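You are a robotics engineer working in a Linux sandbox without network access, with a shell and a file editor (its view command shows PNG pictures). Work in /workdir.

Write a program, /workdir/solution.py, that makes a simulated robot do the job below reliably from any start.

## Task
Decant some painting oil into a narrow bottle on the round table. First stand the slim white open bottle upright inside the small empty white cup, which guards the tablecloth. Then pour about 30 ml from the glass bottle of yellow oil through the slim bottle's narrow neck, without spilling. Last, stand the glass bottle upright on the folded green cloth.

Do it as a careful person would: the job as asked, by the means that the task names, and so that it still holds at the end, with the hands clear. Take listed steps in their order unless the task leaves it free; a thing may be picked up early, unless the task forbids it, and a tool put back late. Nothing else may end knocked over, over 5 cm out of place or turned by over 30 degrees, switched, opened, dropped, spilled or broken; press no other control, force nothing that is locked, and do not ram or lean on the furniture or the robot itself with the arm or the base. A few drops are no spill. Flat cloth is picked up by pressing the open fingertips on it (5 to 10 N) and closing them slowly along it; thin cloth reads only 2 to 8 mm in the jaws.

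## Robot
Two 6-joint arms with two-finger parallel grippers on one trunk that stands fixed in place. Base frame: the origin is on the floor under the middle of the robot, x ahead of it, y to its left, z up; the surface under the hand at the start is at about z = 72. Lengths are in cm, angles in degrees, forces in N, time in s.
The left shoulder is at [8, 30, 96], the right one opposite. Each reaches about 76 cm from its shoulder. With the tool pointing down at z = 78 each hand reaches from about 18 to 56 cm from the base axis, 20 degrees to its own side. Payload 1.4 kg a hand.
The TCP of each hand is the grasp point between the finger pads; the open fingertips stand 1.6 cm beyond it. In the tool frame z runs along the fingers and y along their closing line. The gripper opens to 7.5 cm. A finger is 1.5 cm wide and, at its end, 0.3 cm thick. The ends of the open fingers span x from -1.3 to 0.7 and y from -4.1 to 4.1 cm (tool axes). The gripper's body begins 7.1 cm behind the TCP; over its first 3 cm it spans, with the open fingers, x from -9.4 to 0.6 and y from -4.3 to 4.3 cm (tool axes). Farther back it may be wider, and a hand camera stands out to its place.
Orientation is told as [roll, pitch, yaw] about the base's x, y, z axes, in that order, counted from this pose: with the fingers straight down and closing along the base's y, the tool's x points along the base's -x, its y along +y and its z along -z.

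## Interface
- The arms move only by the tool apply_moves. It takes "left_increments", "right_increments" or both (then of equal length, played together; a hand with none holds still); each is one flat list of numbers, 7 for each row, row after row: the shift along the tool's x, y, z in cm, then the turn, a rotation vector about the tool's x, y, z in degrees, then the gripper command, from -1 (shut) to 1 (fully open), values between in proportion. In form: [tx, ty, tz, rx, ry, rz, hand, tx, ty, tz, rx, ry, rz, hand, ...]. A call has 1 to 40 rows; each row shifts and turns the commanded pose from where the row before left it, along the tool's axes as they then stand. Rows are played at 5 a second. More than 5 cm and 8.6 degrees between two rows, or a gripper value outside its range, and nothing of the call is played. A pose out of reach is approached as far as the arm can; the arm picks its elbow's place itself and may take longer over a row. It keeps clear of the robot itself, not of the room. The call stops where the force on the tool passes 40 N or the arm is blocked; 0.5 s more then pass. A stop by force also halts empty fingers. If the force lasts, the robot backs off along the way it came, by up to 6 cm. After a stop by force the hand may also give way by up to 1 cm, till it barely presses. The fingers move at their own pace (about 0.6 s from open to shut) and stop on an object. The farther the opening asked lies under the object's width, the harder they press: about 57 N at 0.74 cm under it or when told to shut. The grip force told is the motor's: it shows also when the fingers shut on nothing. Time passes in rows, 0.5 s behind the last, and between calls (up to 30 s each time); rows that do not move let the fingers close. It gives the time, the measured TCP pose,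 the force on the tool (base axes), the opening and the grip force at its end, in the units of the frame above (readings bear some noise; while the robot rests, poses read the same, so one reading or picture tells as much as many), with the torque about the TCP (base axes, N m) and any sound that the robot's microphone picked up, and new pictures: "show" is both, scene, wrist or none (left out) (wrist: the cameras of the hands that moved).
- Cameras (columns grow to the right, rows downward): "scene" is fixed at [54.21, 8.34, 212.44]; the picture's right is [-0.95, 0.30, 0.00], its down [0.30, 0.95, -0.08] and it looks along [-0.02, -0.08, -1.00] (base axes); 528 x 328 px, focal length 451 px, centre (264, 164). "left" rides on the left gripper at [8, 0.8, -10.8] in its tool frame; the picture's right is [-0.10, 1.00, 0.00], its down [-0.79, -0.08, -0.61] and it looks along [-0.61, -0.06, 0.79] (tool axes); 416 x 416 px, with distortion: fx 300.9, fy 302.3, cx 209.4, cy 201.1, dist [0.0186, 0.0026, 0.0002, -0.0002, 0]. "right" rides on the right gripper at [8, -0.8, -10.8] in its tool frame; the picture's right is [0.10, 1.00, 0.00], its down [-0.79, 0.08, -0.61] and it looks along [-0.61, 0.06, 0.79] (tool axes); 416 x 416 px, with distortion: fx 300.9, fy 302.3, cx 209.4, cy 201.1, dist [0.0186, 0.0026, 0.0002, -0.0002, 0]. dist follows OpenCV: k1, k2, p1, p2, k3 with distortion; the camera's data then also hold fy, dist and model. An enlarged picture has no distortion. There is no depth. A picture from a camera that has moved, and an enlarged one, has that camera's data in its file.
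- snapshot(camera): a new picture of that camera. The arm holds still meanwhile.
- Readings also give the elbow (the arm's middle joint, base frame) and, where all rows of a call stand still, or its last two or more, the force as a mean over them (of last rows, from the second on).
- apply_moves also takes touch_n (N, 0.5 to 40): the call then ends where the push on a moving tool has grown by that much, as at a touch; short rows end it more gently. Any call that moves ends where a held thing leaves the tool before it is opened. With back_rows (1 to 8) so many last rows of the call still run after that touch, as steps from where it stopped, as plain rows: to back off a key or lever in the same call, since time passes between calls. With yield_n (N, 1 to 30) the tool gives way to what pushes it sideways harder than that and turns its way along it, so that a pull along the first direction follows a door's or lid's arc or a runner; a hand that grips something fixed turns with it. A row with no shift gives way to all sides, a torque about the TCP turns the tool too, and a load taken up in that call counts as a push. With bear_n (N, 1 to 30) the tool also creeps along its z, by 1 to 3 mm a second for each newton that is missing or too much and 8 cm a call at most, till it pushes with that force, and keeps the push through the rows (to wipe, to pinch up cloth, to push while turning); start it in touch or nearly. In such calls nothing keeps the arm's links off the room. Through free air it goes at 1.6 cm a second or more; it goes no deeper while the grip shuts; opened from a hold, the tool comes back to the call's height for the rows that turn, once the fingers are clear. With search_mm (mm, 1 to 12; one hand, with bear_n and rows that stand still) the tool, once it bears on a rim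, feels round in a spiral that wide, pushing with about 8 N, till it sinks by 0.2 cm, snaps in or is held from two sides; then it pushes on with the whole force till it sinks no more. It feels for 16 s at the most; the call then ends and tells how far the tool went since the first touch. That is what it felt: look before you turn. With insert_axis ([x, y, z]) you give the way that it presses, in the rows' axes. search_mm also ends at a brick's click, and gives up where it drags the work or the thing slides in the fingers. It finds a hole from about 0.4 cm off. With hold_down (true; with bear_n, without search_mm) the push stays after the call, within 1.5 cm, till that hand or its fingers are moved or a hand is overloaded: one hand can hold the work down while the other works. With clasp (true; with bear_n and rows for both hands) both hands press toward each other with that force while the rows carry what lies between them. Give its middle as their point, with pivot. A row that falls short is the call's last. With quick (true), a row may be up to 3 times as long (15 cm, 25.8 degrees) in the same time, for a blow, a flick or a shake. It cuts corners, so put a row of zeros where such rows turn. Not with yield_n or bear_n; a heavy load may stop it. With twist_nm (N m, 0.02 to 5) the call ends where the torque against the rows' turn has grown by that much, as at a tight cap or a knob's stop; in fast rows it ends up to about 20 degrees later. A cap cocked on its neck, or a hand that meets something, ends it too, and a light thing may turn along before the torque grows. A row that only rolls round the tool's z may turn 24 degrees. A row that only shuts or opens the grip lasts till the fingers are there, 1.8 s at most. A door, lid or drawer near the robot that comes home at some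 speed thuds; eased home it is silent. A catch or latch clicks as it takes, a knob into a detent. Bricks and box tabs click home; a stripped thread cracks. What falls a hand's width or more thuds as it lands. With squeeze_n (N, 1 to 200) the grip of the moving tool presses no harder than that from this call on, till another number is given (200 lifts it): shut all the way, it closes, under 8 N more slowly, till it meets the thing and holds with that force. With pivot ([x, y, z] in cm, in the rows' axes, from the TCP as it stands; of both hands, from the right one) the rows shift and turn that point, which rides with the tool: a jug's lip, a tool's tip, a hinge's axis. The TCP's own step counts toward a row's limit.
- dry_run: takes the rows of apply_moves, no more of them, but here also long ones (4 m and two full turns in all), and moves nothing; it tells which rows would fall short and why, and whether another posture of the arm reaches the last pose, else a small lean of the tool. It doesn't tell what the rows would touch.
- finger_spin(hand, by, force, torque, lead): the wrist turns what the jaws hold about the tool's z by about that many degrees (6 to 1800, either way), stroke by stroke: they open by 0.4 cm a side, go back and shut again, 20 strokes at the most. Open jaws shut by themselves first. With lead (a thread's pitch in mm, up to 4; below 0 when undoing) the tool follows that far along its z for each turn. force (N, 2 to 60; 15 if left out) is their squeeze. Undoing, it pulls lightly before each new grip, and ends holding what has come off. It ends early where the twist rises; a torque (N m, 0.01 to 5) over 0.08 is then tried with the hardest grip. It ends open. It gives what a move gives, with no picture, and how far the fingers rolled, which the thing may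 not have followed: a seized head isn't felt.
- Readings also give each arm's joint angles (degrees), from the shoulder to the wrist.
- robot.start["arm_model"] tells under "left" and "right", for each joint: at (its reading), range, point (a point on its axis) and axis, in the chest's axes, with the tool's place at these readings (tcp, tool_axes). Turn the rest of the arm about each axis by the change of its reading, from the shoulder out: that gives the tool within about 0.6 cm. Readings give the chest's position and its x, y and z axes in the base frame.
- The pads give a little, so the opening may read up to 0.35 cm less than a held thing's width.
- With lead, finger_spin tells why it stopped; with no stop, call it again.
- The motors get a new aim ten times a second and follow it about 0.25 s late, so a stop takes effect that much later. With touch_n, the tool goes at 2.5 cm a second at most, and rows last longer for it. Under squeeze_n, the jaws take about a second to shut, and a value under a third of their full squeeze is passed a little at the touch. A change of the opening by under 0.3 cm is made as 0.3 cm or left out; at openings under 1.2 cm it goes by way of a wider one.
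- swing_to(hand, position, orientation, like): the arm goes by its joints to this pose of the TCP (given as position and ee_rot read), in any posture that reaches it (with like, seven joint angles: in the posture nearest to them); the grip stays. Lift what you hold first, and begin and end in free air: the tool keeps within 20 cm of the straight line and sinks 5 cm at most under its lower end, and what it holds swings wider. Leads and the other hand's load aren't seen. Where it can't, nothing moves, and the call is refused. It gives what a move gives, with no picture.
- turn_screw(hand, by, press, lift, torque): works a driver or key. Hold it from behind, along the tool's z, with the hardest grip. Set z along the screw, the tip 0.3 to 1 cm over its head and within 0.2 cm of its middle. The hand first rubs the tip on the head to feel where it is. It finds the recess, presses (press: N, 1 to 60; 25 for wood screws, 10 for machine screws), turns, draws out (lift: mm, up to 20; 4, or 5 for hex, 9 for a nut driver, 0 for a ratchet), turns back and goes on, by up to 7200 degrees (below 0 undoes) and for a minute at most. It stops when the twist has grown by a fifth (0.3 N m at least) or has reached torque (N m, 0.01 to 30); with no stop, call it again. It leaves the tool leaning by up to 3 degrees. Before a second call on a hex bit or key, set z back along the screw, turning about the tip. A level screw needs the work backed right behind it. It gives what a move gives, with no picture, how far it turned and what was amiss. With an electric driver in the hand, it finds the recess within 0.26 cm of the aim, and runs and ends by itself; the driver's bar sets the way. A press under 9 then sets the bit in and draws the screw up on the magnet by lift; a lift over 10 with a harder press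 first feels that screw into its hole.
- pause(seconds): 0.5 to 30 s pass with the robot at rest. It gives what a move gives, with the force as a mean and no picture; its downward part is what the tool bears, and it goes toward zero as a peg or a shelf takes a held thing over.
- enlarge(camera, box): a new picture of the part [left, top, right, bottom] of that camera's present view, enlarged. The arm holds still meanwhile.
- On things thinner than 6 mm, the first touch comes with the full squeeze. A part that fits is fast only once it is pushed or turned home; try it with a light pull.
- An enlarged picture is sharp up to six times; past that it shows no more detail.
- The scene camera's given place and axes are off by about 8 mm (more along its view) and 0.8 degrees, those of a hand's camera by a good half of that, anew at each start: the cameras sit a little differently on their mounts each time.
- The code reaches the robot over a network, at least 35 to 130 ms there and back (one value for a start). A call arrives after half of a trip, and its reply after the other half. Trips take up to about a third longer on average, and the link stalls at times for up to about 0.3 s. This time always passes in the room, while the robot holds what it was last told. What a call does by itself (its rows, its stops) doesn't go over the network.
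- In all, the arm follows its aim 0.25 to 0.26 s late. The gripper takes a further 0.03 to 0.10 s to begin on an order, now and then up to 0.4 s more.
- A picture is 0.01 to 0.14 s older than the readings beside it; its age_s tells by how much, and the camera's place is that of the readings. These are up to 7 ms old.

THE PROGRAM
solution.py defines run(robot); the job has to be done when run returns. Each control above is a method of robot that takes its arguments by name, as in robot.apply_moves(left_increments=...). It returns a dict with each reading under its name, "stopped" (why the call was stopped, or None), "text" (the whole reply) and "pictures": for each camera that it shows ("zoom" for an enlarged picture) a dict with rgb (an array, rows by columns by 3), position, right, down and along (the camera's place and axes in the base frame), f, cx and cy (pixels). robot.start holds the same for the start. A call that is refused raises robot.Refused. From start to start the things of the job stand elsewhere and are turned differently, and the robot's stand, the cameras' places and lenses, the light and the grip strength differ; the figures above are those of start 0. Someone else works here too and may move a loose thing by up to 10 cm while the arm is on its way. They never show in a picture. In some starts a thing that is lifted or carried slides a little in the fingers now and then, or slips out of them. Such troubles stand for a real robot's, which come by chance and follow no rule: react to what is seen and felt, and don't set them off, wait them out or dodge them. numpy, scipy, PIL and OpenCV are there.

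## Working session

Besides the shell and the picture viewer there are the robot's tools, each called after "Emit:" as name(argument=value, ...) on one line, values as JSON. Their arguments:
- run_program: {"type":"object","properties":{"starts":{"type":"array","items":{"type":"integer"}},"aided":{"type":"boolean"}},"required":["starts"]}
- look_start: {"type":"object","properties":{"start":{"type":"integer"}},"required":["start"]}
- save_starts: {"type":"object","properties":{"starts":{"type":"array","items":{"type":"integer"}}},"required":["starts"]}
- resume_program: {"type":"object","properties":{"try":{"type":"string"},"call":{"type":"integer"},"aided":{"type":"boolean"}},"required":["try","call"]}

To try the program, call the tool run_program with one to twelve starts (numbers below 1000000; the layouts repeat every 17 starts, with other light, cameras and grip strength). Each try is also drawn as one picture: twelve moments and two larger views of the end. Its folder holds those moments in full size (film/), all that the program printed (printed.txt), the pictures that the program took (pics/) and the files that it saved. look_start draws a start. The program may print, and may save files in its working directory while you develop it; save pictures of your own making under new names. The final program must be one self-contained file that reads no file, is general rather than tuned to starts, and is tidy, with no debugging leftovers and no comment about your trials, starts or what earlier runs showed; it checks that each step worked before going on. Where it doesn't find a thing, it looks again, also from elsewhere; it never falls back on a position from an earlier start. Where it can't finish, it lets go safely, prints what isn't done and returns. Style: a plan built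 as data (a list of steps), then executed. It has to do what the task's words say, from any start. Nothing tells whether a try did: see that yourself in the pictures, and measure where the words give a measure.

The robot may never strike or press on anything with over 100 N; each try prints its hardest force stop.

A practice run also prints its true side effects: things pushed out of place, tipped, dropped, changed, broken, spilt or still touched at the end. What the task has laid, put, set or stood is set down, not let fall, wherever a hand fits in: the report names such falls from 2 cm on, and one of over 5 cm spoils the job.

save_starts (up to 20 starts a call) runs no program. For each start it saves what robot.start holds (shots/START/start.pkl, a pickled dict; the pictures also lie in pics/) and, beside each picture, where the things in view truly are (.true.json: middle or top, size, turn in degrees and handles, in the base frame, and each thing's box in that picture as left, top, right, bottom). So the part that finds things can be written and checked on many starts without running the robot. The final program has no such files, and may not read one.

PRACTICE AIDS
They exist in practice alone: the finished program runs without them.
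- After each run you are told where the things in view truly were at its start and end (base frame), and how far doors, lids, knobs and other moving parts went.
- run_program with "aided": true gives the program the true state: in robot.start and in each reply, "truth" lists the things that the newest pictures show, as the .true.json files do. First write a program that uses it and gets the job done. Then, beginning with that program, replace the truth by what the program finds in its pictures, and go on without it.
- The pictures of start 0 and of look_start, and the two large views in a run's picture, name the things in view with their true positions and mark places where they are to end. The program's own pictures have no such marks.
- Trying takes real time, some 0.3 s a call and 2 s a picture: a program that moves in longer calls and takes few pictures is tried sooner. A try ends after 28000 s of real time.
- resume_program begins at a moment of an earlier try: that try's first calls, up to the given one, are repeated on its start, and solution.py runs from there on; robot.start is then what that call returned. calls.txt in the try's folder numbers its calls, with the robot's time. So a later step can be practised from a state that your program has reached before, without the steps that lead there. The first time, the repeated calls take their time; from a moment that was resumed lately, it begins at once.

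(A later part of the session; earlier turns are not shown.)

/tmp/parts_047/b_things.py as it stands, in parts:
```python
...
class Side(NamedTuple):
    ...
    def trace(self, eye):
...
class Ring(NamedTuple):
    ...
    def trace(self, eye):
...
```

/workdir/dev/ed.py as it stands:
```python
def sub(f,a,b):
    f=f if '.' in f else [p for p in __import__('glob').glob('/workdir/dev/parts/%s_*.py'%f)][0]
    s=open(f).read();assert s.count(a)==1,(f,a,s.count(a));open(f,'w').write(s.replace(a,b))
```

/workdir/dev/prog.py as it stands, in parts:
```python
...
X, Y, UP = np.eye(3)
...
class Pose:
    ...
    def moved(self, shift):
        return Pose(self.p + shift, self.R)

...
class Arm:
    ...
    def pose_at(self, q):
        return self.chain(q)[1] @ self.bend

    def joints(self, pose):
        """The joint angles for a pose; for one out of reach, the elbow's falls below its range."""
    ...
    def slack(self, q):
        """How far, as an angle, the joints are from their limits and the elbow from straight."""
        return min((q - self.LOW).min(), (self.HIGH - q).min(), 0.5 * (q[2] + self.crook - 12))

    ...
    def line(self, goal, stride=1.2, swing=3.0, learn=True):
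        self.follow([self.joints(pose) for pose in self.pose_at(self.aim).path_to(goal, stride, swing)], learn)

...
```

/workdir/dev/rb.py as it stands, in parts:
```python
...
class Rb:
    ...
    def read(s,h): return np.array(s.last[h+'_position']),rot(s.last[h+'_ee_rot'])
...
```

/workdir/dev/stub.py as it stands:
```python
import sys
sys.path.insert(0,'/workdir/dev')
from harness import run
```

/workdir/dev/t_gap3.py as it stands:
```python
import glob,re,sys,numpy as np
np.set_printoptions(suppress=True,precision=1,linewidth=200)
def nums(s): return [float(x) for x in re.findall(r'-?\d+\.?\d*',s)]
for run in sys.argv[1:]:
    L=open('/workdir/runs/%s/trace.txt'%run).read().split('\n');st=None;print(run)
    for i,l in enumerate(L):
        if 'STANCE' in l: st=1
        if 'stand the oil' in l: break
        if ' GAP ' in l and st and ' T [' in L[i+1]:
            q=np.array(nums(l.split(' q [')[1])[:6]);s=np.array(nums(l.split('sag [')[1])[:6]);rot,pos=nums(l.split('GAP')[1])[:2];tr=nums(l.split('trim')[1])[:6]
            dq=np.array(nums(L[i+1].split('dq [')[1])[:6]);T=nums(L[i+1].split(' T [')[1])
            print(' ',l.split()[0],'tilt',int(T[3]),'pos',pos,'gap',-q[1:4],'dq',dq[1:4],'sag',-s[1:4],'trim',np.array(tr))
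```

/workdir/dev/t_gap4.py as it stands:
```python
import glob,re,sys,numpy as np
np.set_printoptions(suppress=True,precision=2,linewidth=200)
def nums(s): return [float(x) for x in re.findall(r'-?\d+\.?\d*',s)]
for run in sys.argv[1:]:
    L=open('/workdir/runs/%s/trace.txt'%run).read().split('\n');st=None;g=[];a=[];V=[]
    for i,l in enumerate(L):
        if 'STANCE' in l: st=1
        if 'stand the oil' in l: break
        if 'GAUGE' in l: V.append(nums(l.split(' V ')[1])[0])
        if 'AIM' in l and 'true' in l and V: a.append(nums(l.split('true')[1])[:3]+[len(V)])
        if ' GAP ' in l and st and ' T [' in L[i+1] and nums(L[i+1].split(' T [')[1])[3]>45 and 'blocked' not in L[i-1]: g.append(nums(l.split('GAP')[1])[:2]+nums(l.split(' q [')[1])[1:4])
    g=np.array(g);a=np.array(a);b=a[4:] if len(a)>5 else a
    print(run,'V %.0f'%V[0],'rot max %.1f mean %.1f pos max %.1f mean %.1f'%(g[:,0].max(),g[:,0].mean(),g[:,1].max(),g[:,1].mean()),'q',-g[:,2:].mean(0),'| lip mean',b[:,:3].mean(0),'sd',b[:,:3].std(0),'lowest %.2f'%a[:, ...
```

```bash
cd /workdir/dev; cat > t_gap6.py <<'E'
import glob,re,sys,numpy as np,collections
np.set_printoptions(suppress=True,precision=1,linewidth=200)
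def nums(s): return [float(x) for x in re.findall(r'-?\d+\.?\d*',s)]
out=[]
for f in sorted(glob.glob('/workdir/runs/*/trace.txt')):
    run=f.split('/')[-2];n,s=map(int,re.findall(r'\d+',run));L=open(f).read().split('\n');st=0;g=[];V=[]
    if n<int(sys.argv[1]): continue
    for i,l in enumerate(L):
        if 'STANCE' in l: st=1
        if 'stand the oil' in l: break
        if 'GAUGE' in l: V.append(nums(l.split(' V ')[1])[0])
        if ' GAP ' in l and st and ' T [' in L[i+1] and 'stopped' not in L[i-1] and nums(L[i+1].split(' T [')[1])[3]>45:
            q=nums(l.split(' q [')[1])[:6];sg=nums(l.split('sag [')[1])[:6];tr=nums(l.split('trim')[1])[:6];dq=nums(L[i+1].split('dq [')[1])[:6]
            g.append([-q[3],-sg[3],dq[3],tr[2],tr[5]])
    if len(g)<8: continue
    g=np.array(g);out.append((s%17,'%s L%d V%.0f n%d gap min %.1f mean %.1f max %.1f sag %.1f | min-sag %.1f dq sd %.2f max %.1f | trim %s'%(run,s%17,V[0],len(g),g[:,0].min(),g[:,0].mean(),g[:,0].max(),g[:,1].mean(),np.percentile(g[:,0]-g[:,1],10),g[:,2].std(),g[:,2].max(),np.median(g[4:,3:],0))))
for _,o in sorted(out): print(o)
E
python t_gap6.py 38; python t_gap3.py 047_start120 046_start205 | cut -c1-150
```

```text
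038_start153 L0 V156 n24 gap min 2.6 mean 3.2 max 4.0 sag 4.3 | min-sag -1.5 dq sd 0.37 max 0.6 | trim [ 0.2 -0.5]
039_start153 L0 V158 n24 gap min 3.4 mean 3.8 max 4.3 sag 4.3 | min-sag -0.9 dq sd 0.26 max 0.5 | trim [-0.4 -0.5]
040_start170 L0 V206 n22 gap min 3.5 mean 4.1 max 5.3 sag 4.2 | min-sag -0.5 dq sd 0.46 max 1.1 | trim [-0.8 -1.4]
039_start137 L1 V176 n23 gap min 2.7 mean 3.5 max 4.2 sag 4.2 | min-sag -1.3 dq sd 0.37 max 0.9 | trim [-0.4 -0.6]
040_start171 L1 V166 n22 gap min 2.5 mean 3.2 max 3.6 sag 4.3 | min-sag -1.4 dq sd 0.24 max 0.6 | trim [0.1 0. ]
047_start103 L1 V196 n23 gap min 2.8 mean 3.4 max 4.4 sag 4.2 | min-sag -1.1 dq sd 0.35 max 0.9 | trim [-0.2 -0.2]
047_start120 L1 V213 n22 gap min 3.5 mean 4.2 max 4.7 sag 4.3 | min-sag -0.4 dq sd 0.33 max 0.8 | trim [-1.2 -0.9]
047_start205 L1 V209 n25 gap min 3.4 mean 3.9 max 4.5 sag 4.3 | min-sag -0.7 dq sd 0.35 max 0.8 | trim [-1.2 -0.5]
040_start172 L2 V182 n25 gap min 3.0 mean 3.7 max 4.3 sag 4.1 | min-sag -0.9 dq sd 0.39 max 0.7 | trim [-1.1 -0.6]
041_start172 L2 V188 n22 gap min 4.1 mean 4.4 max 4.9 sag 3.8 | min-sag 0.2 dq sd 0.33 max 1.0 | trim [-1.6 -1.6]
038_start156 L3 V167 n23 gap min 2.4 mean 3.2 max 3.8 sag 3.9 | min-sag -1.1 dq sd 0.38 max 0.8 | trim [-1.  -0.4]
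041_start156 L3 V167 n22 gap min 2.1 mean 2.9 max 3.3 sag 3.8 | min-sag -1.2 dq sd 0.40 max 1.1 | trim [-0.8 -0.1]
041_start173 L3 V205 n24 gap min 2.7 mean 3.6 max 4.5 sag 3.8 | min-sag -0.7 dq sd 0.39 max 1.1 | trim [-1.2 -0.8]
041_start190 L3 V192 n22 gap min 3.2 mean 3.9 max 4.5 sag 3.9 | min-sag -0.4 dq sd 0.39 max 1.0 | trim [-2.  -0.9]
038_start140 L4 V182 n22 gap min 2.9 mean 3.7 max 4.2 sag 4.2 | min-sag -0.9 dq sd 0.37 max 1.2 | trim [-1.1 -0.6]
040_start174 L4 V215 n24 gap min 3.0 mean 3.9 max 4.3 sag 4.0 | min-sag -0.3 dq sd 0.40 max 1.2 | trim [-2.2 -0.9]
038_start141 L5 V211 n19 gap min 3.2 mean 3.9 max 4.9 sag 4.2 | min-sag -0.8 dq sd 0.43 max 1.1 | trim [-0.8 -0.5]
040_start175 L5 V165 n23 gap min 2.7 mean 3.3 max 4.2 sag 4.3 | min-sag -1.5 dq sd 0.40 max 0.8 | trim [-0.6 -0.2]
039_start125 L6 V209 n25 gap min 3.1 mean 3.7 max 4.1 sag 4.1 | min-sag -0.8 dq sd 0.27 max 0.4 | trim [-1.  -0.7]
040_start176 L6 V206 n26 gap min 3.4 mean 4.0 max 4.4 sag 4.1 | min-sag -0.4 dq sd 0.44 max 1.8 | trim [-1.  -0.9]
038_start143 L7 V202 n21 gap min 3.1 mean 4.2 max 4.9 sag 4.3 | min-sag -0.6 dq sd 0.52 max 0.9 | trim [-1.2 -1.1]
039_start160 L7 V173 n20 gap min 3.2 mean 3.6 max 4.1 sag 4.4 | min-sag -1.1 dq sd 0.33 max 0.7 | trim [-0.5 -0.2]
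040_start177 L7 V193 n19 gap min 3.1 mean 3.7 max 4.3 sag 4.4 | min-sag -1.0 dq sd 0.33 max 0.6 | trim [-0.5 -0.4]
038_start144 L8 V209 n21 gap min 3.0 mean 3.6 max 4.5 sag 4.0 | min-sag -0.8 dq sd 0.42 max 0.7 | trim [-0.9 -0.7]
039_start161 L8 V166 n25 gap min 2.6 mean 3.3 max 3.8 sag 4.0 | min-sag -1.1 dq sd 0.25 max 0.6 | trim [-0.4 -0.3]
041_start178 L8 V185 n26 gap min 3.0 mean 3.7 max 4.3 sag 4.0 | min-sag -0.8 dq sd 0.38 max 1.1 | trim [-0.6 -0.8]
038_start145 L9 V209 n23 gap min 3.6 mean 4.1 max 4.8 sag 4.4 | min-sag -0.8 dq sd 0.56 max 1.9 | trim [-1.9 -0.7]
039_start162 L9 V178 n22 gap min 3.4 mean 3.8 max 4.3 sag 4.4 | min-sag -0.9 dq sd 0.30 max 0.8 | trim [-0.5 -0.4]
041_start179 L9 V202 n28 gap min 3.5 mean 4.1 max 5.0 sag 4.4 | min-sag -0.8 dq sd 0.39 max 0.8 | trim [-1.1 -0.6]
047_start145 L9 V209 n22 gap min 3.7 mean 4.2 max 4.7 sag 4.3 | min-sag -0.5 dq sd 0.34 max 0.9 | trim [-1.1 -0.9]
038_start146 L10 V148 n22 gap min 2.7 mean 3.4 max 4.1 sag 4.3 | min-sag -1.4 dq sd 0.33 max 0.5 | trim [-0.2 -0.5]
039_start146 L10 V149 n24 gap min 3.1 mean 3.7 max 4.3 sag 4.4 | min-sag -1.0 dq sd 0.46 max 1.3 | trim [-0.2 -0.4]
039_start163 L10 V207 n26 gap min 4.1 mean 4.6 max 5.2 sag 4.3 | min-sag -0.2 dq sd 0.35 max 1.0 | trim [-1.3 -1.2]
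047_start163 L10 V207 n33 gap min 3.5 mean 4.0 max 4.6 sag 4.3 | min-sag -0.7 dq sd 0.36 max 1.3 | trim [-0.7 -0.7]
038_start147 L11 V156 n26 gap min 3.0 mean 3.6 max 4.1 sag 4.1 | min-sag -0.7 dq sd 0.23 max 0.5 | trim [-0.4 -0.6]
039_start164 L11 V167 n24 gap min 2.8 mean 3.4 max 3.7 sag 4.1 | min-sag -1.0 dq sd 0.24 max 0.5 | trim [-0.3 -0.4]
039_start165 L12 V185 n23 gap min 2.7 mean 3.6 max 4.5 sag 4.0 | min-sag -0.8 dq sd 0.37 max 0.7 | trim [-0.6 -0.6]
040_start166 L13 V169 n23 gap min 3.1 mean 3.7 max 4.2 sag 4.2 | min-sag -0.9 dq sd 0.33 max 1.1 | trim [-0.7 -0.5]
039_start150 L14 V157 n26 gap min 2.9 mean 3.5 max 4.1 sag 4.0 | min-sag -0.9 dq sd 0.29 max 0.8 | trim [-0.4 -0.6]
040_start167 L14 V161 n39 gap min 2.0 mean 2.9 max 3.6 sag 4.2 | min-sag -1.6 dq sd 0.35 max 0.9 | trim [-0.3  0.3]
041_start167 L14 V160 n27 gap min 2.6 mean 3.5 max 4.3 sag 4.0 | min-sag -0.9 dq sd 0.32 max 0.8 | trim [-0.6 -0.7]
038_start151 L15 V202 n25 gap min 3.3 mean 3.9 max 4.4 sag 4.2 | min-sag -0.6 dq sd 0.31 max 0.8 | trim [-1.1 -0.7]
040_start168 L15 V172 n20 gap min 3.0 mean 3.7 max 4.2 sag 4.3 | min-sag -0.9 dq sd 0.26 max 0.3 | trim [-0.3 -0.6]
038_start152 L16 V169 n28 gap min 3.2 mean 3.7 max 4.0 sag 4.4 | min-sag -1.0 dq sd 0.19 max 0.3 | trim [-0.6 -0.3]
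039_start135 L16 V182 n21 gap min 3.2 mean 3.8 max 4.4 sag 4.4 | min-sag -0.9 dq sd 0.35 max 0.6 | trim [-0.6 -0.4]
040_start169 L16 V173 n22 gap min 3.6 mean 4.0 max 4.7 sag 4.4 | min-sag -0.7 dq sd 0.33 max 0.7 | trim [-0.6 -0.6]
044_start169 L16 V166 n24 gap min 3.4 mean 4.0 max 4.7 sag 4.5 | min-sag -0.9 dq sd 0.38 max 0.7 | trim [-0.5 -0.8]
047_start120
  59 tilt 52 pos 3.3 gap [0.9 0.9 3.5] dq [0.3 0.3 0.3] sag [1.6 1.  3.9] trim [ 0.  -0.2 -0.2  0.1 -0.2 -0.4]
  62 tilt 56 pos 4.3 gap [1.9 0.3 4.2] dq [ 1.1 -0.2  0.7] sag [1.6 1.  4.1] trim [-0.  -0.3 -0.4 -0.  -0.4 -0.5]
  65 tilt 62 pos 4.4 gap [1.7 0.8 4.1] dq [0.9 0.3 0.2] sag [1.6 1.  4.2] trim [-0.3 -0.2 -0.8 -0.6 -0.3 -0.7]
  68 tilt 65 pos 4.3 gap [1.5 1.2 3.5] dq [ 0.8  0.6 -0.5] sag [1.6 1.  4.2] trim [-0.6 -0.3 -1.  -1.2 -0.4 -0.8]
  71 tilt 67 pos 3.2 gap [0.5 1.1 4. ] dq [-0.3  0.5  0.1] sag [1.6 1.1 4.3] trim [-0.8 -0.5 -0.7 -1.6 -0.8 -0.6]
  74 tilt 68 pos 3.2 gap [1.  0.  4.7] dq [ 0.2 -0.5  0.8] sag [1.6 1.1 4.3] trim [-0.7 -0.6 -0.7 -1.5 -1.1 -0.7]
  78 tilt 71 pos 3.3 gap [0.8 0.5 4.5] dq [ 0.1 -0.1  0.2] sag [1.6 1.1 4.3] trim [-0.7 -0.3 -1.2 -1.7 -0.9 -0.9]
  81 tilt 73 pos 3.2 gap [0.8 0.5 4.5] dq [ 0.  -0.1  0.2] sag [1.6 1.1 4.3] trim [-0.8 -0.3 -1.3 -1.7 -0.9 -1. ]
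  84 tilt 74 pos 3.4 gap [0.8 0.5 4.5] dq [ 0.1 -0.1  0.1] sag [1.6 1.1 4.3] trim [-0.8 -0.2 -1.4 -1.7 -0.8 -1. ]
  87 tilt 75 pos 2.9 gap [0.3 1.1 3.9] dq [-0.5  0.5 -0.5] sag [1.6 1.1 4.3] trim [-0.8 -0.2 -1.5 -1.7 -0.8 -1. ]
  90 tilt 75 pos 3.1 gap [0.7 0.5 4.2] dq [-0.  -0.1 -0. ] sag [1.6 1.1 4.3] trim [-0.5 -0.5 -1.2 -1.6 -0.9 -0.9]
  93 tilt 76 pos 3.4 gap [0.7 0.9 4.1] dq [-0.   0.3 -0.2] sag [1.6 1.1 4.4] trim [-0.5 -0.5 -1.2 -1.5 -0.9 -0.9]
  96 tilt 77 pos 2.9 gap [0.7 0.4 4.1] dq [-0.1 -0.2 -0.1] sag [1.6 1.1 4.4] trim [-0.5 -0.6 -1.1 -1.5 -1.1 -0.8]
  99 tilt 77 pos 3.4 gap [0.9 0.3 4.6] dq [ 0.2 -0.3  0.4] sag [1.6 1.1 4.4] trim [-0.5 -0.5 -1.  -1.5 -1.  -0.8]
  102 tilt 78 pos 3.5 gap [0.6 1.  4.4] dq [-0.2  0.4  0.1] sag [1.6 1.1 4.4] trim [-0.6 -0.4 -1.2 -1.5 -0.8 -0.9]
  105 tilt 78 pos 3.2 gap [0.5 0.8 4.5] dq [-0.3  0.2  0.2] sag [1.6 1.1 4.4] trim [-0.5 -0.5 -1.3 -1.5 -1.1 -0.9]
  108 tilt 79 pos 3.0 gap [ 1.1 -0.3  4.4] dq [ 0.3 -0.9  0.1] sag [1.6 1.1 4.4] trim [-0.4 -0.6 -1.4 -1.3 -1.2 -1. ]
  111 tilt 69 pos 2.8 gap [0.7 0.1 4.2] dq [-0.  -0.5 -0.1] sag [1.6 1.  4.2] trim [-0.5 -0.1 -1.4 -1.5 -0.9 -1. ]
  114 tilt 72 pos 3.2 gap [0.8 0.5 4. ] dq [ 0.1  0.1 -0.3] sag [1.6 1.1 4.3] trim [-0.5  0.2 -1.4 -1.5 -0.7 -0.9]
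  117 tilt 73 pos 2.8 gap [0.8 0.3 3.9] dq [ 0.  -0.2 -0.3] sag [1.6 1.1 4.3] trim [-0.6  0.1 -1.2 -1.5 -0.8 -0.9]
  120 tilt 74 pos 4.1 gap [0.8 1.7 4. ] dq [ 0.1  1.3 -0.2] sag [1.6 1.1 4.4] trim [-0.6  0.2 -1.  -1.5 -0.7 -0.8]
  123 tilt 53 pos 2.9 gap [0.6 0.8 3.5] dq [-0.1  0.2 -0.2] sag [1.6 1.  4. ] trim [-0.6 -0.1 -0.9 -1.6 -1.3 -0.7]
046_start205
  59 tilt 51 pos 3.8 gap [1.3 0.8 3.9] dq [ 0.6 -0.1  0.9] sag [1.6 1.  4. ] trim [-0.  -0.2 -0.   0.  -0.1 -0.1]
  62 tilt 57 pos 4.3 gap [1.4 1.  4.2] dq [0.4 0.1 0.5] sag [1.6 1.1 4.2] trim [-0.2 -0.1 -0.6 -0.3 -0.1 -0.4]
  65 tilt 62 pos 4.5 gap [1.5 0.8 4.7] dq [ 0.4 -0.2  0.8] sag [1.6 1.1 4.3] trim [-0.4 -0.2 -0.9 -0.4 -0.1 -0.6]
  68 tilt 63 pos 7.7 gap [2.4 1.4 8.3] dq [1.1 0.5 4.1] sag [1.6 1.  4.2] trim [-0.5 -0.1 -1.4 -0.6 -0.  -0.8]
  69 tilt 53 pos 4.1 gap [0.9 2.5 2.2] dq [-0.4  1.7 -1.7] sag [1.6 1.1 4.1] trim [-0.5 -0.1 -1.4 -0.6 -0.  -0.8]
  73 tilt 3 pos 1.7 gap [ 0.6  1.6 -1.2] dq [ 0.3  1.1 -1.6] sag [0.6 0.6 0.8] trim [0. 0. 0. 0. 0. 0.]
  82 tilt 3 pos 1.7 gap [ 1.1  1.5 -1.2] dq [ 0.8  1.1 -1.8] sag [0.6 0.6 1.1] trim [0. 0. 0. 0. 0. 0.]
  120 tilt 2 pos 2.4 gap [ 1.7  1.2 -0.5] dq [ 1.2  0.7 -1. ] sag [0.9 0.6 0.9] trim [0. 0. 0. 0. 0. 0.]
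  122 tilt 2 pos 2.4 gap [ 1.5  1.3 -0.6] dq [ 0.7  0.6 -0.5] sag [0.9 0.5 0.9] trim [-0.3 -0.4  0.3 -0.6 -0.2  0.6]
  123 tilt 2 pos 2.2 gap [ 1.5  0.9 -0.8] dq [ 0.4 -0.1 -0.5] sag [0.9 0.5 0.9] trim [-0.5 -0.6  0.6 -1.  -0.6  0.8]
  124 tilt 2 pos 2.1 gap [ 1.5  0.8 -0.3] dq [ 0.4 -0.2 -0. ] sag [0.9 0.5 0.9] trim [-0.5 -0.6  0.6 -1.  -0.6  0.8]
  125 tilt 3 pos 2.2 gap [ 1.6  0.9 -1.1] dq [ 0.5 -0.1 -0.9] sag [0.9 0.5 0.9] trim [-0.5 -0.6  0.6 -1.  -0.6  0.8]
  126 tilt 2 pos 2.1 gap [ 1.4  0.8 -0.4] dq [ 0.3 -0.2 -0.2] sag [0.9 0.5 0.9] trim [-0.5 -0.6  0.6 -1.  -0.6  0.8]
  127 tilt 3 pos 2.0 gap [ 1.3  0.9 -0.5] dq [ 0.2 -0.1 -0.3] sag [0.9 0.5 0.9] trim [-0.5 -0.6  0.6 -1.  -0.6  0.8]
  128 tilt 3 pos 1.6 gap [ 0.9  0.9 -0.7] dq [-0.2 -0.1 -0.5] sag [0.9 0.5 0.9] trim [-0.5 -0.6  0.6 -1.  -0.6  0.8]
  129 tilt 4 pos 1.2 gap [ 0.4  0.9 -0.7] dq [-0.7 -0.  -0.5] sag [0.9 0.5 0.9] trim [-0.5 -0.6  0.6 -1.  -0.6  0.8]
  130 tilt 4 pos 0.9 gap [0.2 0.7 0. ] dq [-0.9 -0.3  0.3] sag [0.9 0.5 0.9] trim [-0.5 -0.6  0.6 -1.  -0.6  0.8]
```

```bash
cd /workdir/dev; cat ed.py; cat build.sh; ls -d /tmp/parts_*; diff -r parts /tmp/parts_047 && echo same; cat > /tmp/e.py <<'E'
from ed import sub
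sub('d','''                trim[:, 1:3] = np.maximum(trim[:, 1:3], 0)
''','''                trim[:, 1:4] = np.clip(0, trim[:, 1:4], trim[:, 1:4] + self.EASE)
''')
sub('d','''# from this sag on, a joint rests on its friction
''','''# from this sag on, a joint rests on its friction
    EASE = 0.9                                                      # this much of a lifting trim is not needed at rest
''')
sub('g','''                if clearance > 0:
                    arm.line(arm.pose_at(arm.aim).moved(clearance * UP), 0.8)
''','''                lifted = arm.pose_at(arm.aim).moved(clearance * UP)
                if clearance > 0 and arm.slack(arm.joints(lifted)) > -3:
                    arm.line(lifted, 0.8)
''')
E
PYTHONPATH=.:$PYTHONPATH python /tmp/e.py; ./build.sh; diff prog.py ../solution.py; python -c "
import numpy as np
t=np.array([[-2,-1,-.5,0,.4,1.]]*2);t[:,1:4]=np.clip(0,t[:,1:4],t[:,1:4]+.9);print(t)"; cp ../solution.py /tmp/solution_048.py; cp stub.py ../solution.py
```

```text
def sub(f,a,b):
    f=f if '.' in f else [p for p in __import__('glob').glob('/workdir/dev/parts/%s_*.py'%f)][0]
    s=open(f).read();assert s.count(a)==1,(f,a,s.count(a));open(f,'w').write(s.replace(a,b))
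#!/bin/bash
cd /workdir/dev; cat parts/*.py > prog.py
/tmp/parts_039
/tmp/parts_040
/tmp/parts_044
/tmp/parts_047
same
498d497
<     EASE = 0.9                                                      # this much of a lifting trim is not needed at rest
697c696
<                 trim[:, 1:4] = np.clip(0, trim[:, 1:4], trim[:, 1:4] + self.EASE)
---
>                 trim[:, 1:3] = np.maximum(trim[:, 1:3], 0)
1470,1472c1469,1470
<                 lifted = arm.pose_at(arm.aim).moved(clearance * UP)
<                 if clearance > 0 and arm.slack(arm.joints(lifted)) > -3:
<                     arm.line(lifted, 0.8)
---
>                 if clearance > 0:
>                     arm.line(arm.pose_at(arm.aim).moved(clearance * UP), 0.8)
[[-2.  -0.1  0.   0.   0.4  1. ]
 [-2.  -0.1  0.   0.   0.4  1. ]]
```

Emit:
run_program(starts=[239,205,120,163,170,146], aided=true)

```text
start 239: the program ran to its end; ended at 217 s after 138 calls; force stops 0; side effects: none; picture: runs/049_start239/film.png
truly, at the start (base frame, cm): empty varnish bottle middle [61.9, 24.3, 79.5], turned 75.0 degrees; mixing cup top [56.1, 16.1, 72.4], turned 48.0 degrees; linseed oil bottle middle [40.6, -0.8, 79.1], turned -131.0 degrees; folded cleaning cloth middle [53.7, -14.2, 73.0], turned -89.0 degrees; water tub middle [50.3, -41.3, 78.2], turned -153.0 degrees; mixing cup middle [56.1, 16.1, 75.5], turned 48.0 degrees; paint tube middle [65.2, -30.9, 72.7], turned 130.0 degrees; paint tube middle [66.8, -32.6, 72.7], turned 130.0 degrees; tube cap middle [68.8, -27.8, 73.1], turned 130.0 degrees; paint tube middle [68.4, -34.3, 72.7], turned 130.0 degrees; white bottle cap middle [33.9, 1.4, 73.1], turned -135.0 degrees; narrow white paintbrush middle [72.8, 28.8, 79.2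], turned -157.0 degrees; tube cap middle [70.4, -29.6, 73.1], turned 130.0 degrees; paint tube middle [69.7, -36.3, 72.7], turned 130.0 degrees; red brush pot middle [73.8, 30.3, 77.0], turned -135.0 degrees; paint tube middle [71.5, -37.9, 72.7], turned 130.0 degrees
truly, at the end (base frame, cm): empty varnish bottle middle [56.5, 16.1, 79.9], turned 57.0 degrees; mixing cup top [56.2, 16.1, 72.4], turned 48.0 degrees; linseed oil bottle middle [56.2, -11.4, 81.2], turned -151.0 degrees; folded cleaning cloth middle [53.7, -14.2, 73.0], turned -89.0 degrees; water tub middle [50.3, -41.3, 78.2], turned -153.0 degrees; mixing cup middle [56.2, 16.1, 75.5], turned 48.0 degrees; white bottle cap middle [33.9, 1.4, 73.1], turned -135.0 degrees; paint tube middle [65.2, -30.9, 72.7], turned 130.0 degrees; paint tube middle [66.8, -32.6, 72.7], turned 130.0 degrees
done, with about 32 ml poured

start 205: the program ran to its end; ended at 229 s after 142 calls; force stops 0; side effects: none; picture: runs/049_start205/film.png
truly, at the start (base frame, cm): empty varnish bottle middle [61.9, 24.3, 79.5], turned 75.0 degrees; mixing cup top [56.1, 16.1, 72.4], turned 48.0 degrees; linseed oil bottle middle [40.6, -0.8, 79.1], turned -131.0 degrees; folded cleaning cloth middle [53.7, -14.2, 73.0], turned -89.0 degrees; water tub middle [50.3, -41.3, 78.2], turned -153.0 degrees; mixing cup middle [56.1, 16.1, 75.5], turned 48.0 degrees; paint tube middle [65.2, -30.9, 72.7], turned 130.0 degrees; paint tube middle [66.8, -32.6, 72.7], turned 130.0 degrees; tube cap middle [68.8, -27.8, 73.1], turned 130.0 degrees; paint tube middle [68.4, -34.3, 72.7], turned 130.0 degrees; white bottle cap middle [33.9, 1.4, 73.1], turned -135.0 degrees; narrow white paintbrush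 middle [72.8, 28.8, 79.2], turned -157.0 degrees; tube cap middle [70.4, -29.6, 73.1], turned 130.0 degrees; paint tube middle [69.7, -36.3, 72.7], turned 130.0 degrees; tube cap middle [72.0, -31.3, 73.1], turned 130.0 degrees; red brush pot middle [73.8, 30.3, 77.0], turned -135.0 degrees
truly, at the end (base frame, cm): empty varnish bottle middle [56.3, 16.0, 79.9], turned 63.0 degrees; mixing cup top [56.2, 16.1, 72.4], turned 48.0 degrees; linseed oil bottle middle [54.8, -13.6, 81.2], turned -150.0 degrees; folded cleaning cloth middle [53.7, -14.2, 73.0], turned -89.0 degrees; water tub middle [50.3, -41.3, 78.2], turned -153.0 degrees; mixing cup middle [56.2, 16.1, 75.5], turned 48.0 degrees; white bottle cap middle [33.9, 1.4, 73.1], turned -135.0 degrees; paint tube middle [65.2, -30.9, 72.7], turned 130.0 degrees; paint tube middle [66.8, -32.6, 72.7], turned 130.0 degrees
done, with about 40 ml poured

start 120: the program ran to its end; ended at 232 s after 150 calls; force stops 0; side effects: none; picture: runs/049_start120/film.png
truly, at the start (base frame, cm): empty varnish bottle middle [61.9, 24.3, 79.5], turned 75.0 degrees; mixing cup top [56.1, 16.1, 72.4], turned 48.0 degrees; linseed oil bottle middle [40.6, -0.8, 79.1], turned -131.0 degrees; folded cleaning cloth middle [53.7, -14.2, 73.0], turned -89.0 degrees; water tub middle [50.3, -41.3, 78.2], turned -153.0 degrees; mixing cup middle [56.1, 16.1, 75.5], turned 48.0 degrees; paint tube middle [65.2, -30.9, 72.7], turned 130.0 degrees; paint tube middle [66.8, -32.6, 72.7], turned 130.0 degrees; white bottle cap middle [33.9, 1.4, 73.1], turned -135.0 degrees; tube cap middle [68.8, -27.8, 73.1], turned 130.0 degrees; paint tube middle [68.4, -34.3, 72.7], turned 130.0 degrees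; narrow white paintbrush middle [72.8, 28.8, 79.2], turned -157.0 degrees; tube cap middle [70.4, -29.6, 73.1], turned 130.0 degrees; paint tube middle [69.7, -36.3, 72.7], turned 130.0 degrees; red brush pot middle [73.8, 30.3, 77.0], turned -135.0 degrees; paint tube middle [71.5, -37.9, 72.7], turned 130.0 degrees
truly, at the end (base frame, cm): empty varnish bottle middle [56.8, 15.8, 79.9], turned 54.0 degrees; mixing cup top [56.2, 16.1, 72.4], turned 48.0 degrees; linseed oil bottle middle [55.9, -14.0, 81.2], turned -149.0 degrees; folded cleaning cloth middle [53.7, -14.2, 73.0], turned -89.0 degrees; water tub middle [50.3, -41.3, 78.2], turned -153.0 degrees; mixing cup middle [56.2, 16.1, 75.5], turned 48.0 degrees; white bottle cap middle [33.9, 1.4, 73.1], turned -135.0 degrees; paint tube middle [65.2, -30.9, 72.7], turned 130.0 degrees; paint tube middle [66.8, -32.6, 72.7], turned 130.0 degrees
done, with about 30 ml poured

start 163: the program ran to its end; ended at 227 s after 148 calls; force stops 0; side effects: none; picture: runs/049_start163/film.png
truly, at the start (base frame, cm): empty varnish bottle middle [64.2, 6.5, 79.5], turned -136.0 degrees; mixing cup top [61.1, 17.5, 72.4], turned 125.0 degrees; linseed oil bottle middle [45.4, 2.7, 79.1], turned -47.0 degrees; folded cleaning cloth middle [62.2, -19.8, 73.0], turned 130.0 degrees; water tub middle [53.9, -44.8, 78.2], turned -153.0 degrees; mixing cup middle [61.1, 17.5, 75.5], turned 125.0 degrees; white bottle cap middle [37.5, -2.1, 73.1], turned -135.0 degrees; paint tube middle [68.8, -34.4, 72.7], turned 130.0 degrees; paint tube middle [70.3, -36.1, 72.7], turned 130.0 degrees; tube cap middle [72.4, -31.4, 73.1], turned 130.0 degrees; paint tube middle [71.9,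 -37.9, 72.7], turned 130.0 degrees; narrow white paintbrush middle [76.3, 25.2, 79.2], turned -157.0 degrees; tube cap middle [73.9, -33.1, 73.1], turned 130.0 degrees; paint tube middle [73.2, -39.8, 72.7], turned 130.0 degrees; tube cap middle [75.5, -34.9, 73.1], turned 130.0 degrees; red brush pot middle [77.3, 26.7, 77.0], turned -135.0 degrees
truly, at the end (base frame, cm): empty varnish bottle middle [59.9, 16.0, 79.9], turned -126.0 degrees; mixing cup top [59.5, 16.2, 72.4], turned 123.0 degrees; linseed oil bottle middle [60.0, -19.3, 81.2], turned -73.0 degrees; folded cleaning cloth middle [62.2, -19.8, 73.0], turned 130.0 degrees; water tub middle [53.9, -44.8, 78.2], turned -153.0 degrees; mixing cup middle [59.5, 16.2, 75.5], turned 123.0 degrees; white bottle cap middle [37.5, -2.1, 73.1], turned -135.0 degrees
done, with about 28 ml poured

start 170: the program ran to its end; ended at 231 s after 138 calls; force stops 0; side effects: none; picture: runs/049_start170/film.png
truly, at the start (base frame, cm): empty varnish bottle middle [68.7, 18.0, 79.5], turned -38.0 degrees; mixing cup top [59.4, 11.3, 72.4], turned -166.0 degrees; linseed oil bottle middle [46.6, 9.3, 79.1], turned 124.0 degrees; folded cleaning cloth middle [54.2, -10.3, 73.0], turned -43.0 degrees; water tub middle [50.3, -41.3, 78.2], turned -153.0 degrees; paint tube middle [65.2, -30.9, 72.7], turned 130.0 degrees; mixing cup middle [59.4, 11.3, 75.5], turned -166.0 degrees; paint tube middle [66.8, -32.6, 72.7], turned 130.0 degrees; tube cap middle [68.8, -27.8, 73.1], turned 130.0 degrees; white bottle cap middle [33.9, 1.4, 73.1], turned -135.0 degrees; paint tube middle [68.4, -34.3, 72.7], turned 130.0 degrees; narrow white paintbrush middle [72.8, 28.8, 79.2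], turned -157.0 degrees; tube cap middle [70.4, -29.6, 73.1], turned 130.0 degrees; paint tube middle [69.7, -36.3, 72.7], turned 130.0 degrees; tube cap middle [72.0, -31.3, 73.1], turned 130.0 degrees; red brush pot middle [73.8, 30.3, 77.0], turned -135.0 degrees
truly, at the end (base frame, cm): empty varnish bottle middle [59.7, 11.2, 79.9], turned -48.0 degrees; mixing cup top [59.4, 11.3, 72.4], turned -166.0 degrees; linseed oil bottle middle [54.8, -9.0, 81.2], turned 104.0 degrees; folded cleaning cloth middle [54.2, -10.3, 73.0], turned -43.0 degrees; water tub middle [50.3, -41.3, 78.2], turned -153.0 degrees; white bottle cap middle [33.9, 1.4, 73.1], turned -135.0 degrees; mixing cup middle [59.4, 11.3, 75.5], turned -166.0 degrees; paint tube middle [65.2, -30.9, 72.7], turned 130.0 degrees; paint tube middle [66.8, -32.6, 72.7], turned 130.0 degrees
done, with about 27 ml poured

start 146: the program ran to its end; ended at 225 s after 140 calls; force stops 0; side effects: none; picture: runs/049_start146/film.png
truly, at the start (base frame, cm): empty varnish bottle middle [64.2, 6.5, 79.5], turned -136.0 degrees; mixing cup top [61.1, 17.5, 72.4], turned 125.0 degrees; linseed oil bottle middle [45.4, 2.7, 79.1], turned -47.0 degrees; folded cleaning cloth middle [62.2, -19.8, 73.0], turned 130.0 degrees; water tub middle [53.9, -44.8, 78.2], turned -153.0 degrees; mixing cup middle [61.1, 17.5, 75.5], turned 125.0 degrees; white bottle cap middle [37.5, -2.1, 73.1], turned -135.0 degrees; paint tube middle [68.8, -34.4, 72.7], turned 130.0 degrees; paint tube middle [70.3, -36.1, 72.7], turned 130.0 degrees; tube cap middle [72.4, -31.4, 73.1], turned 130.0 degrees; paint tube middle [71.9, -37.9, 72.7], turned 130.0 degrees; tube cap middle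 [73.9, -33.1, 73.1], turned 130.0 degrees; paint tube middle [73.2, -39.8, 72.7], turned 130.0 degrees; tube cap middle [75.5, -34.9, 73.1], turned 130.0 degrees; red brush pot middle [77.3, 26.7, 77.0], turned -135.0 degrees; paint tube middle [75.0, -41.4, 72.7], turned 130.0 degrees
truly, at the end (base frame, cm): empty varnish bottle middle [59.5, 15.9, 79.9], turned -126.0 degrees; mixing cup top [59.5, 16.1, 72.4], turned 123.0 degrees; linseed oil bottle middle [61.5, -18.3, 81.2], turned -79.0 degrees; folded cleaning cloth middle [62.2, -19.8, 73.0], turned 130.0 degrees; water tub middle [53.9, -44.8, 78.2], turned -153.0 degrees; white bottle cap middle [37.5, -2.1, 73.1], turned -135.0 degrees; mixing cup middle [59.5, 16.1, 75.5], turned 123.0 degrees
truly, parts that move: charcoal box tray slides from 0 (shut) to 82 (open) mm: 0 at the start, 0 to 0 on the way, 0 at the end
done, with about 28 ml poured
```

```bash
cd /workdir/dev; cp /tmp/solution_048.py ../solution.py; python t_gap6.py 49; python t_gap4.py $(cd ../runs; ls -d 049_*); grep -E "GAUGE|AIM|##" ../runs/049_start205/trace.txt | cut -c1-170 | tail -62
```

```text
049_start170 L0 V208 n21 gap min 2.8 mean 3.8 max 4.4 sag 4.2 | min-sag -1.1 dq sd 0.52 max 1.4 | trim [-1.5 -1.6]
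049_start120 L1 V215 n25 gap min 3.2 mean 4.0 max 4.8 sag 4.3 | min-sag -0.8 dq sd 0.53 max 1.6 | trim [-2.4 -1.5]
049_start205 L1 V208 n23 gap min 2.7 mean 3.5 max 4.1 sag 4.1 | min-sag -1.1 dq sd 0.48 max 1.1 | trim [-2.2 -1.2]
049_start239 L1 V209 n22 gap min 2.9 mean 3.6 max 4.4 sag 4.3 | min-sag -1.3 dq sd 0.51 max 1.2 | trim [-1.2 -1.1]
049_start146 L10 V149 n21 gap min 2.8 mean 3.6 max 4.4 sag 4.4 | min-sag -1.4 dq sd 0.43 max 1.0 | trim [-1.4 -0.9]
049_start163 L10 V208 n24 gap min 3.7 mean 4.2 max 4.7 sag 4.3 | min-sag -0.5 dq sd 0.43 max 1.2 | trim [-2.  -1.7]
049_start120 V 215 rot max 6.5 mean 5.5 pos max 4.5 mean 3.3 q [0.95 0.52 4.03] | lip mean [ 0.01 -0.21  1.45] sd [0.15 0.12 0.27] lowest 0.06 n 25
049_start146 V 149 rot max 5.7 mean 5.1 pos max 3.7 mean 3.2 q [0.8  0.64 3.6 ] | lip mean [-0.09  0.28  1.38] sd [0.13 0.14 0.21] lowest 1.03 n 21
049_start163 V 208 rot max 6.7 mean 5.9 pos max 4.4 mean 3.5 q [0.81 0.74 4.24] | lip mean [-0.02  0.12  1.48] sd [0.14 0.07 0.28] lowest 0.67 n 24
049_start170 V 208 rot max 6.2 mean 5.5 pos max 4.1 mean 3.3 q [0.81 0.89 3.81] | lip mean [-0.11  0.17  1.37] sd [0.17 0.17 0.45] lowest 0.64 n 21
049_start205 V 208 rot max 5.8 mean 5.2 pos max 3.8 mean 3.2 q [0.76 0.89 3.45] | lip mean [-0.19 -0.08  1.38] sd [0.11 0.11 0.26] lowest 0.67 n 23
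049_start239 V 209 rot max 6.5 mean 5.5 pos max 4.3 mean 3.4 q [0.89 0.95 3.65] | lip mean [-0.04 -0.2   1.41] sd [0.11 0.1  0.3 ] lowest 0.84 n 22
0 t0 ## find the things
1 t0 ## pick up the slim bottle
14 t30 ## stand the slim bottle in the cup
34 t66 ## see that it stands upright
36 t69 ## pick up the oil bottle
50 t100 ## pour 30 ml into the slim bottle
60 t133 AIM gap [-1.25  1.11  1.65] tilt 51.2 mouth [55.45 17.17 89.7 ] true [-1.37  1.31  1.76] tilt 52
61 t133 GAUGE tilt 51.2 level -1.59 head -2.08 V 207.7 off [ 0.95 -1.37 -1.98] 
63 t137 AIM gap [-0.1   0.37  2.22] tilt 55.9 mouth [55.43 17.29 89.58] true [-0.19  0.46  2.3 ] tilt 56
64 t137 GAUGE tilt 55.9 level -1.26 head -1.55 V 209.9 off [ 0.99 -1.37 -2.16] 
66 t140 AIM gap [-0.07  0.13  1.53] tilt 61.3 mouth [55.37 17.27 89.64] true [-0.1   0.21  1.6 ] tilt 62
67 t140 GAUGE tilt 61.3 level -0.96 head -1.02 V 209.6 off [ 1.05 -1.35 -2.05] 
69 t143 AIM gap [-0.05  0.06  1.17] tilt 65.3 mouth [55.38 17.22 89.64] true [-0.09  0.09  1.21] tilt 66
70 t143 GAUGE tilt 65.3 level -0.69 head -0.57 V 210.3 off [ 1.04 -1.34 -2.11] 
72 t146 AIM gap [-0.2   0.1   0.71] tilt 67.0 mouth [55.31 17.26 89.65] true [-0.16  0.09  0.67] tilt 68
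73 t146 GAUGE tilt 67.0 level -0.56 head -0.37 V 211.1 off [ 1.05 -1.32 -2.12] 
75 t148 AIM gap [-0.03  0.08  1.26] tilt 68.8 mouth [55.37 17.22 89.67] true [-0.1   0.05  1.34] tilt 69
76 t148 GAUGE tilt 68.8 level -0.46 head -0.19 V 210.6 off [ 1.05 -1.29 -2.11] 
77 t148 AIM gap [-0.02  0.07  1.26] tilt 68.8 mouth [55.37 17.21 89.67] true [-0.1   0.05  1.34] tilt 69
79 t151 AIM gap [-0.04  0.13  0.85] tilt 71.3 mouth [55.38 17.18 89.66] true [-0.16  0.11  0.87] tilt 72
80 t151 GAUGE tilt 71.3 level -0.31 head 0.07 V 209.8 off [ 1.07 -1.29 -2.15] poured 0.7
82 t154 AIM gap [-0.12  0.14  1.11] tilt 73.1 mouth [55.37 17.18 89.69] true [-0.13  0.09  1.12] tilt 74
83 t154 GAUGE tilt 73.1 level -0.20 head 0.25 V 209.2 off [ 1.04 -1.34 -2.18] poured 1.2
85 t156 AIM gap [-0.31  0.06  1.42] tilt 74.5 mouth [55.29 17.26 89.67] true [-0.26 -0.02  1.29] tilt 75
86 t156 GAUGE tilt 74.5 level -0.20 head 0.31 V 204.2 off [ 1.02 -1.33 -2.38] poured 6.2
88 t159 AIM gap [-0.06 -0.03  1.16] tilt 74.9 mouth [55.33 17.26 89.71] true [-0.11 -0.14  1.17] tilt 76
89 t159 GAUGE tilt 74.9 level -0.22 head 0.31 V 201.9 off [ 1.11 -1.31 -2.17] poured 8.5
91 t162 AIM gap [-0.11 -0.07  1.28] tilt 75.5 mouth [55.32 17.26 89.74] true [-0.2  -0.16  1.37] tilt 76
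92 t162 GAUGE tilt 75.5 level -0.23 head 0.32 V 198.8 off [ 1.11 -1.31 -2.2 ] poured 11.6
94 t164 AIM gap [-0.16  0.03  1.34] tilt 76.4 mouth [55.3  17.28 89.79] true [-0.15 -0.16  1.34] tilt 77
95 t164 GAUGE tilt 76.4 level -0.24 head 0.35 V 194.2 off [ 1.11 -1.3  -2.27] poured 16.3
97 t166 AIM gap [-0.25  0.1   1.23] tilt 76.3 mouth [55.35 17.25 89.73] true [-0.19 -0.06  1.24] tilt 77
98 t166 GAUGE tilt 76.3 level -0.34 head 0.25 V 188.8 off [ 1.04 -1.3  -2.19] poured 21.6
100 t169 AIM gap [-0.21 -0.06  1.45] tilt 76.8 mouth [55.39 17.2  89.77] true [-0.28 -0.2   1.54] tilt 77
101 t169 GAUGE tilt 76.8 level -0.30 head 0.31 V 188.8 off [ 1.07 -1.29 -2.29] poured 21.6
103 t171 AIM gap [-0.25 -0.1   1.68] tilt 77.3 mouth [55.43 17.15 89.69] true [-0.33 -0.22  1.71] tilt 78
104 t171 GAUGE tilt 77.3 level -0.32 head 0.31 V 184.9 off [ 1.08 -1.26 -2.19] poured 25.6
106 t174 AIM gap [-0.27  0.06  1.42] tilt 77.7 mouth [55.41 17.17 89.76] true [-0.32 -0.13  1.39] tilt 79
107 t174 GAUGE tilt 77.7 level -0.29 head 0.36 V 184.5 off [ 1.07 -1.24 -2.28] poured 25.9
109 t176 AIM gap [-0.04  0.    1.43] tilt 77.1 mouth [55.37 17.17 89.73] true [-0.1  -0.12  1.41] tilt 78
110 t176 GAUGE tilt 77.1 level -0.35 head 0.27 V 184.0 off [ 1.1  -1.21 -2.24] poured 26.4
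112 t178 AIM gap [-0.14  0.01  1.26] tilt 78.2 mouth [55.36 17.17 89.75] true [-0.18 -0.21  1.29] tilt 79
113 t178 GAUGE tilt 78.2 level -0.32 head 0.35 V 179.8 off [ 1.09 -1.2  -2.24] poured 30.6
116 t182 GAUGE tilt 68.7 level -1.42 head -1.16 V 170.0 off [ 1.25 -1.17 -2.  ] poured 40.4
118 t185 AIM gap [-0.44  0.11  1.99] tilt 71.9 mouth [55.38 17.19 89.69] true [-0.46 -0.1   2.09] tilt 71
119 t185 GAUGE tilt 71.9 level -1.11 head -0.71 V 169.9 off [ 1.08 -1.22 -2.13] poured 40.5
121 t187 AIM gap [-0.1   0.06  1.1 ] tilt 74.0 mouth [55.37 17.17 89.73] true [-0.06  0.01  1.24] tilt 73
122 t187 GAUGE tilt 74.0 level -0.89 head -0.40 V 170.6 off [ 1.03 -1.22 -2.2 ] poured 39.9
124 t190 AIM gap [-0.17 -0.05  1.6 ] tilt 75.8 mouth [55.39 17.14 89.76] true [-0.08 -0.18  1.69] tilt 75
125 t190 GAUGE tilt 75.8 level -0.69 head -0.12 V 171.8 off [ 1.03 -1.22 -2.25] poured 38.6
126 t194 ## stand the oil bottle on the cloth
140 t218 ## take the hands clear
142 t229 ## done, with about 40 ml poured
```

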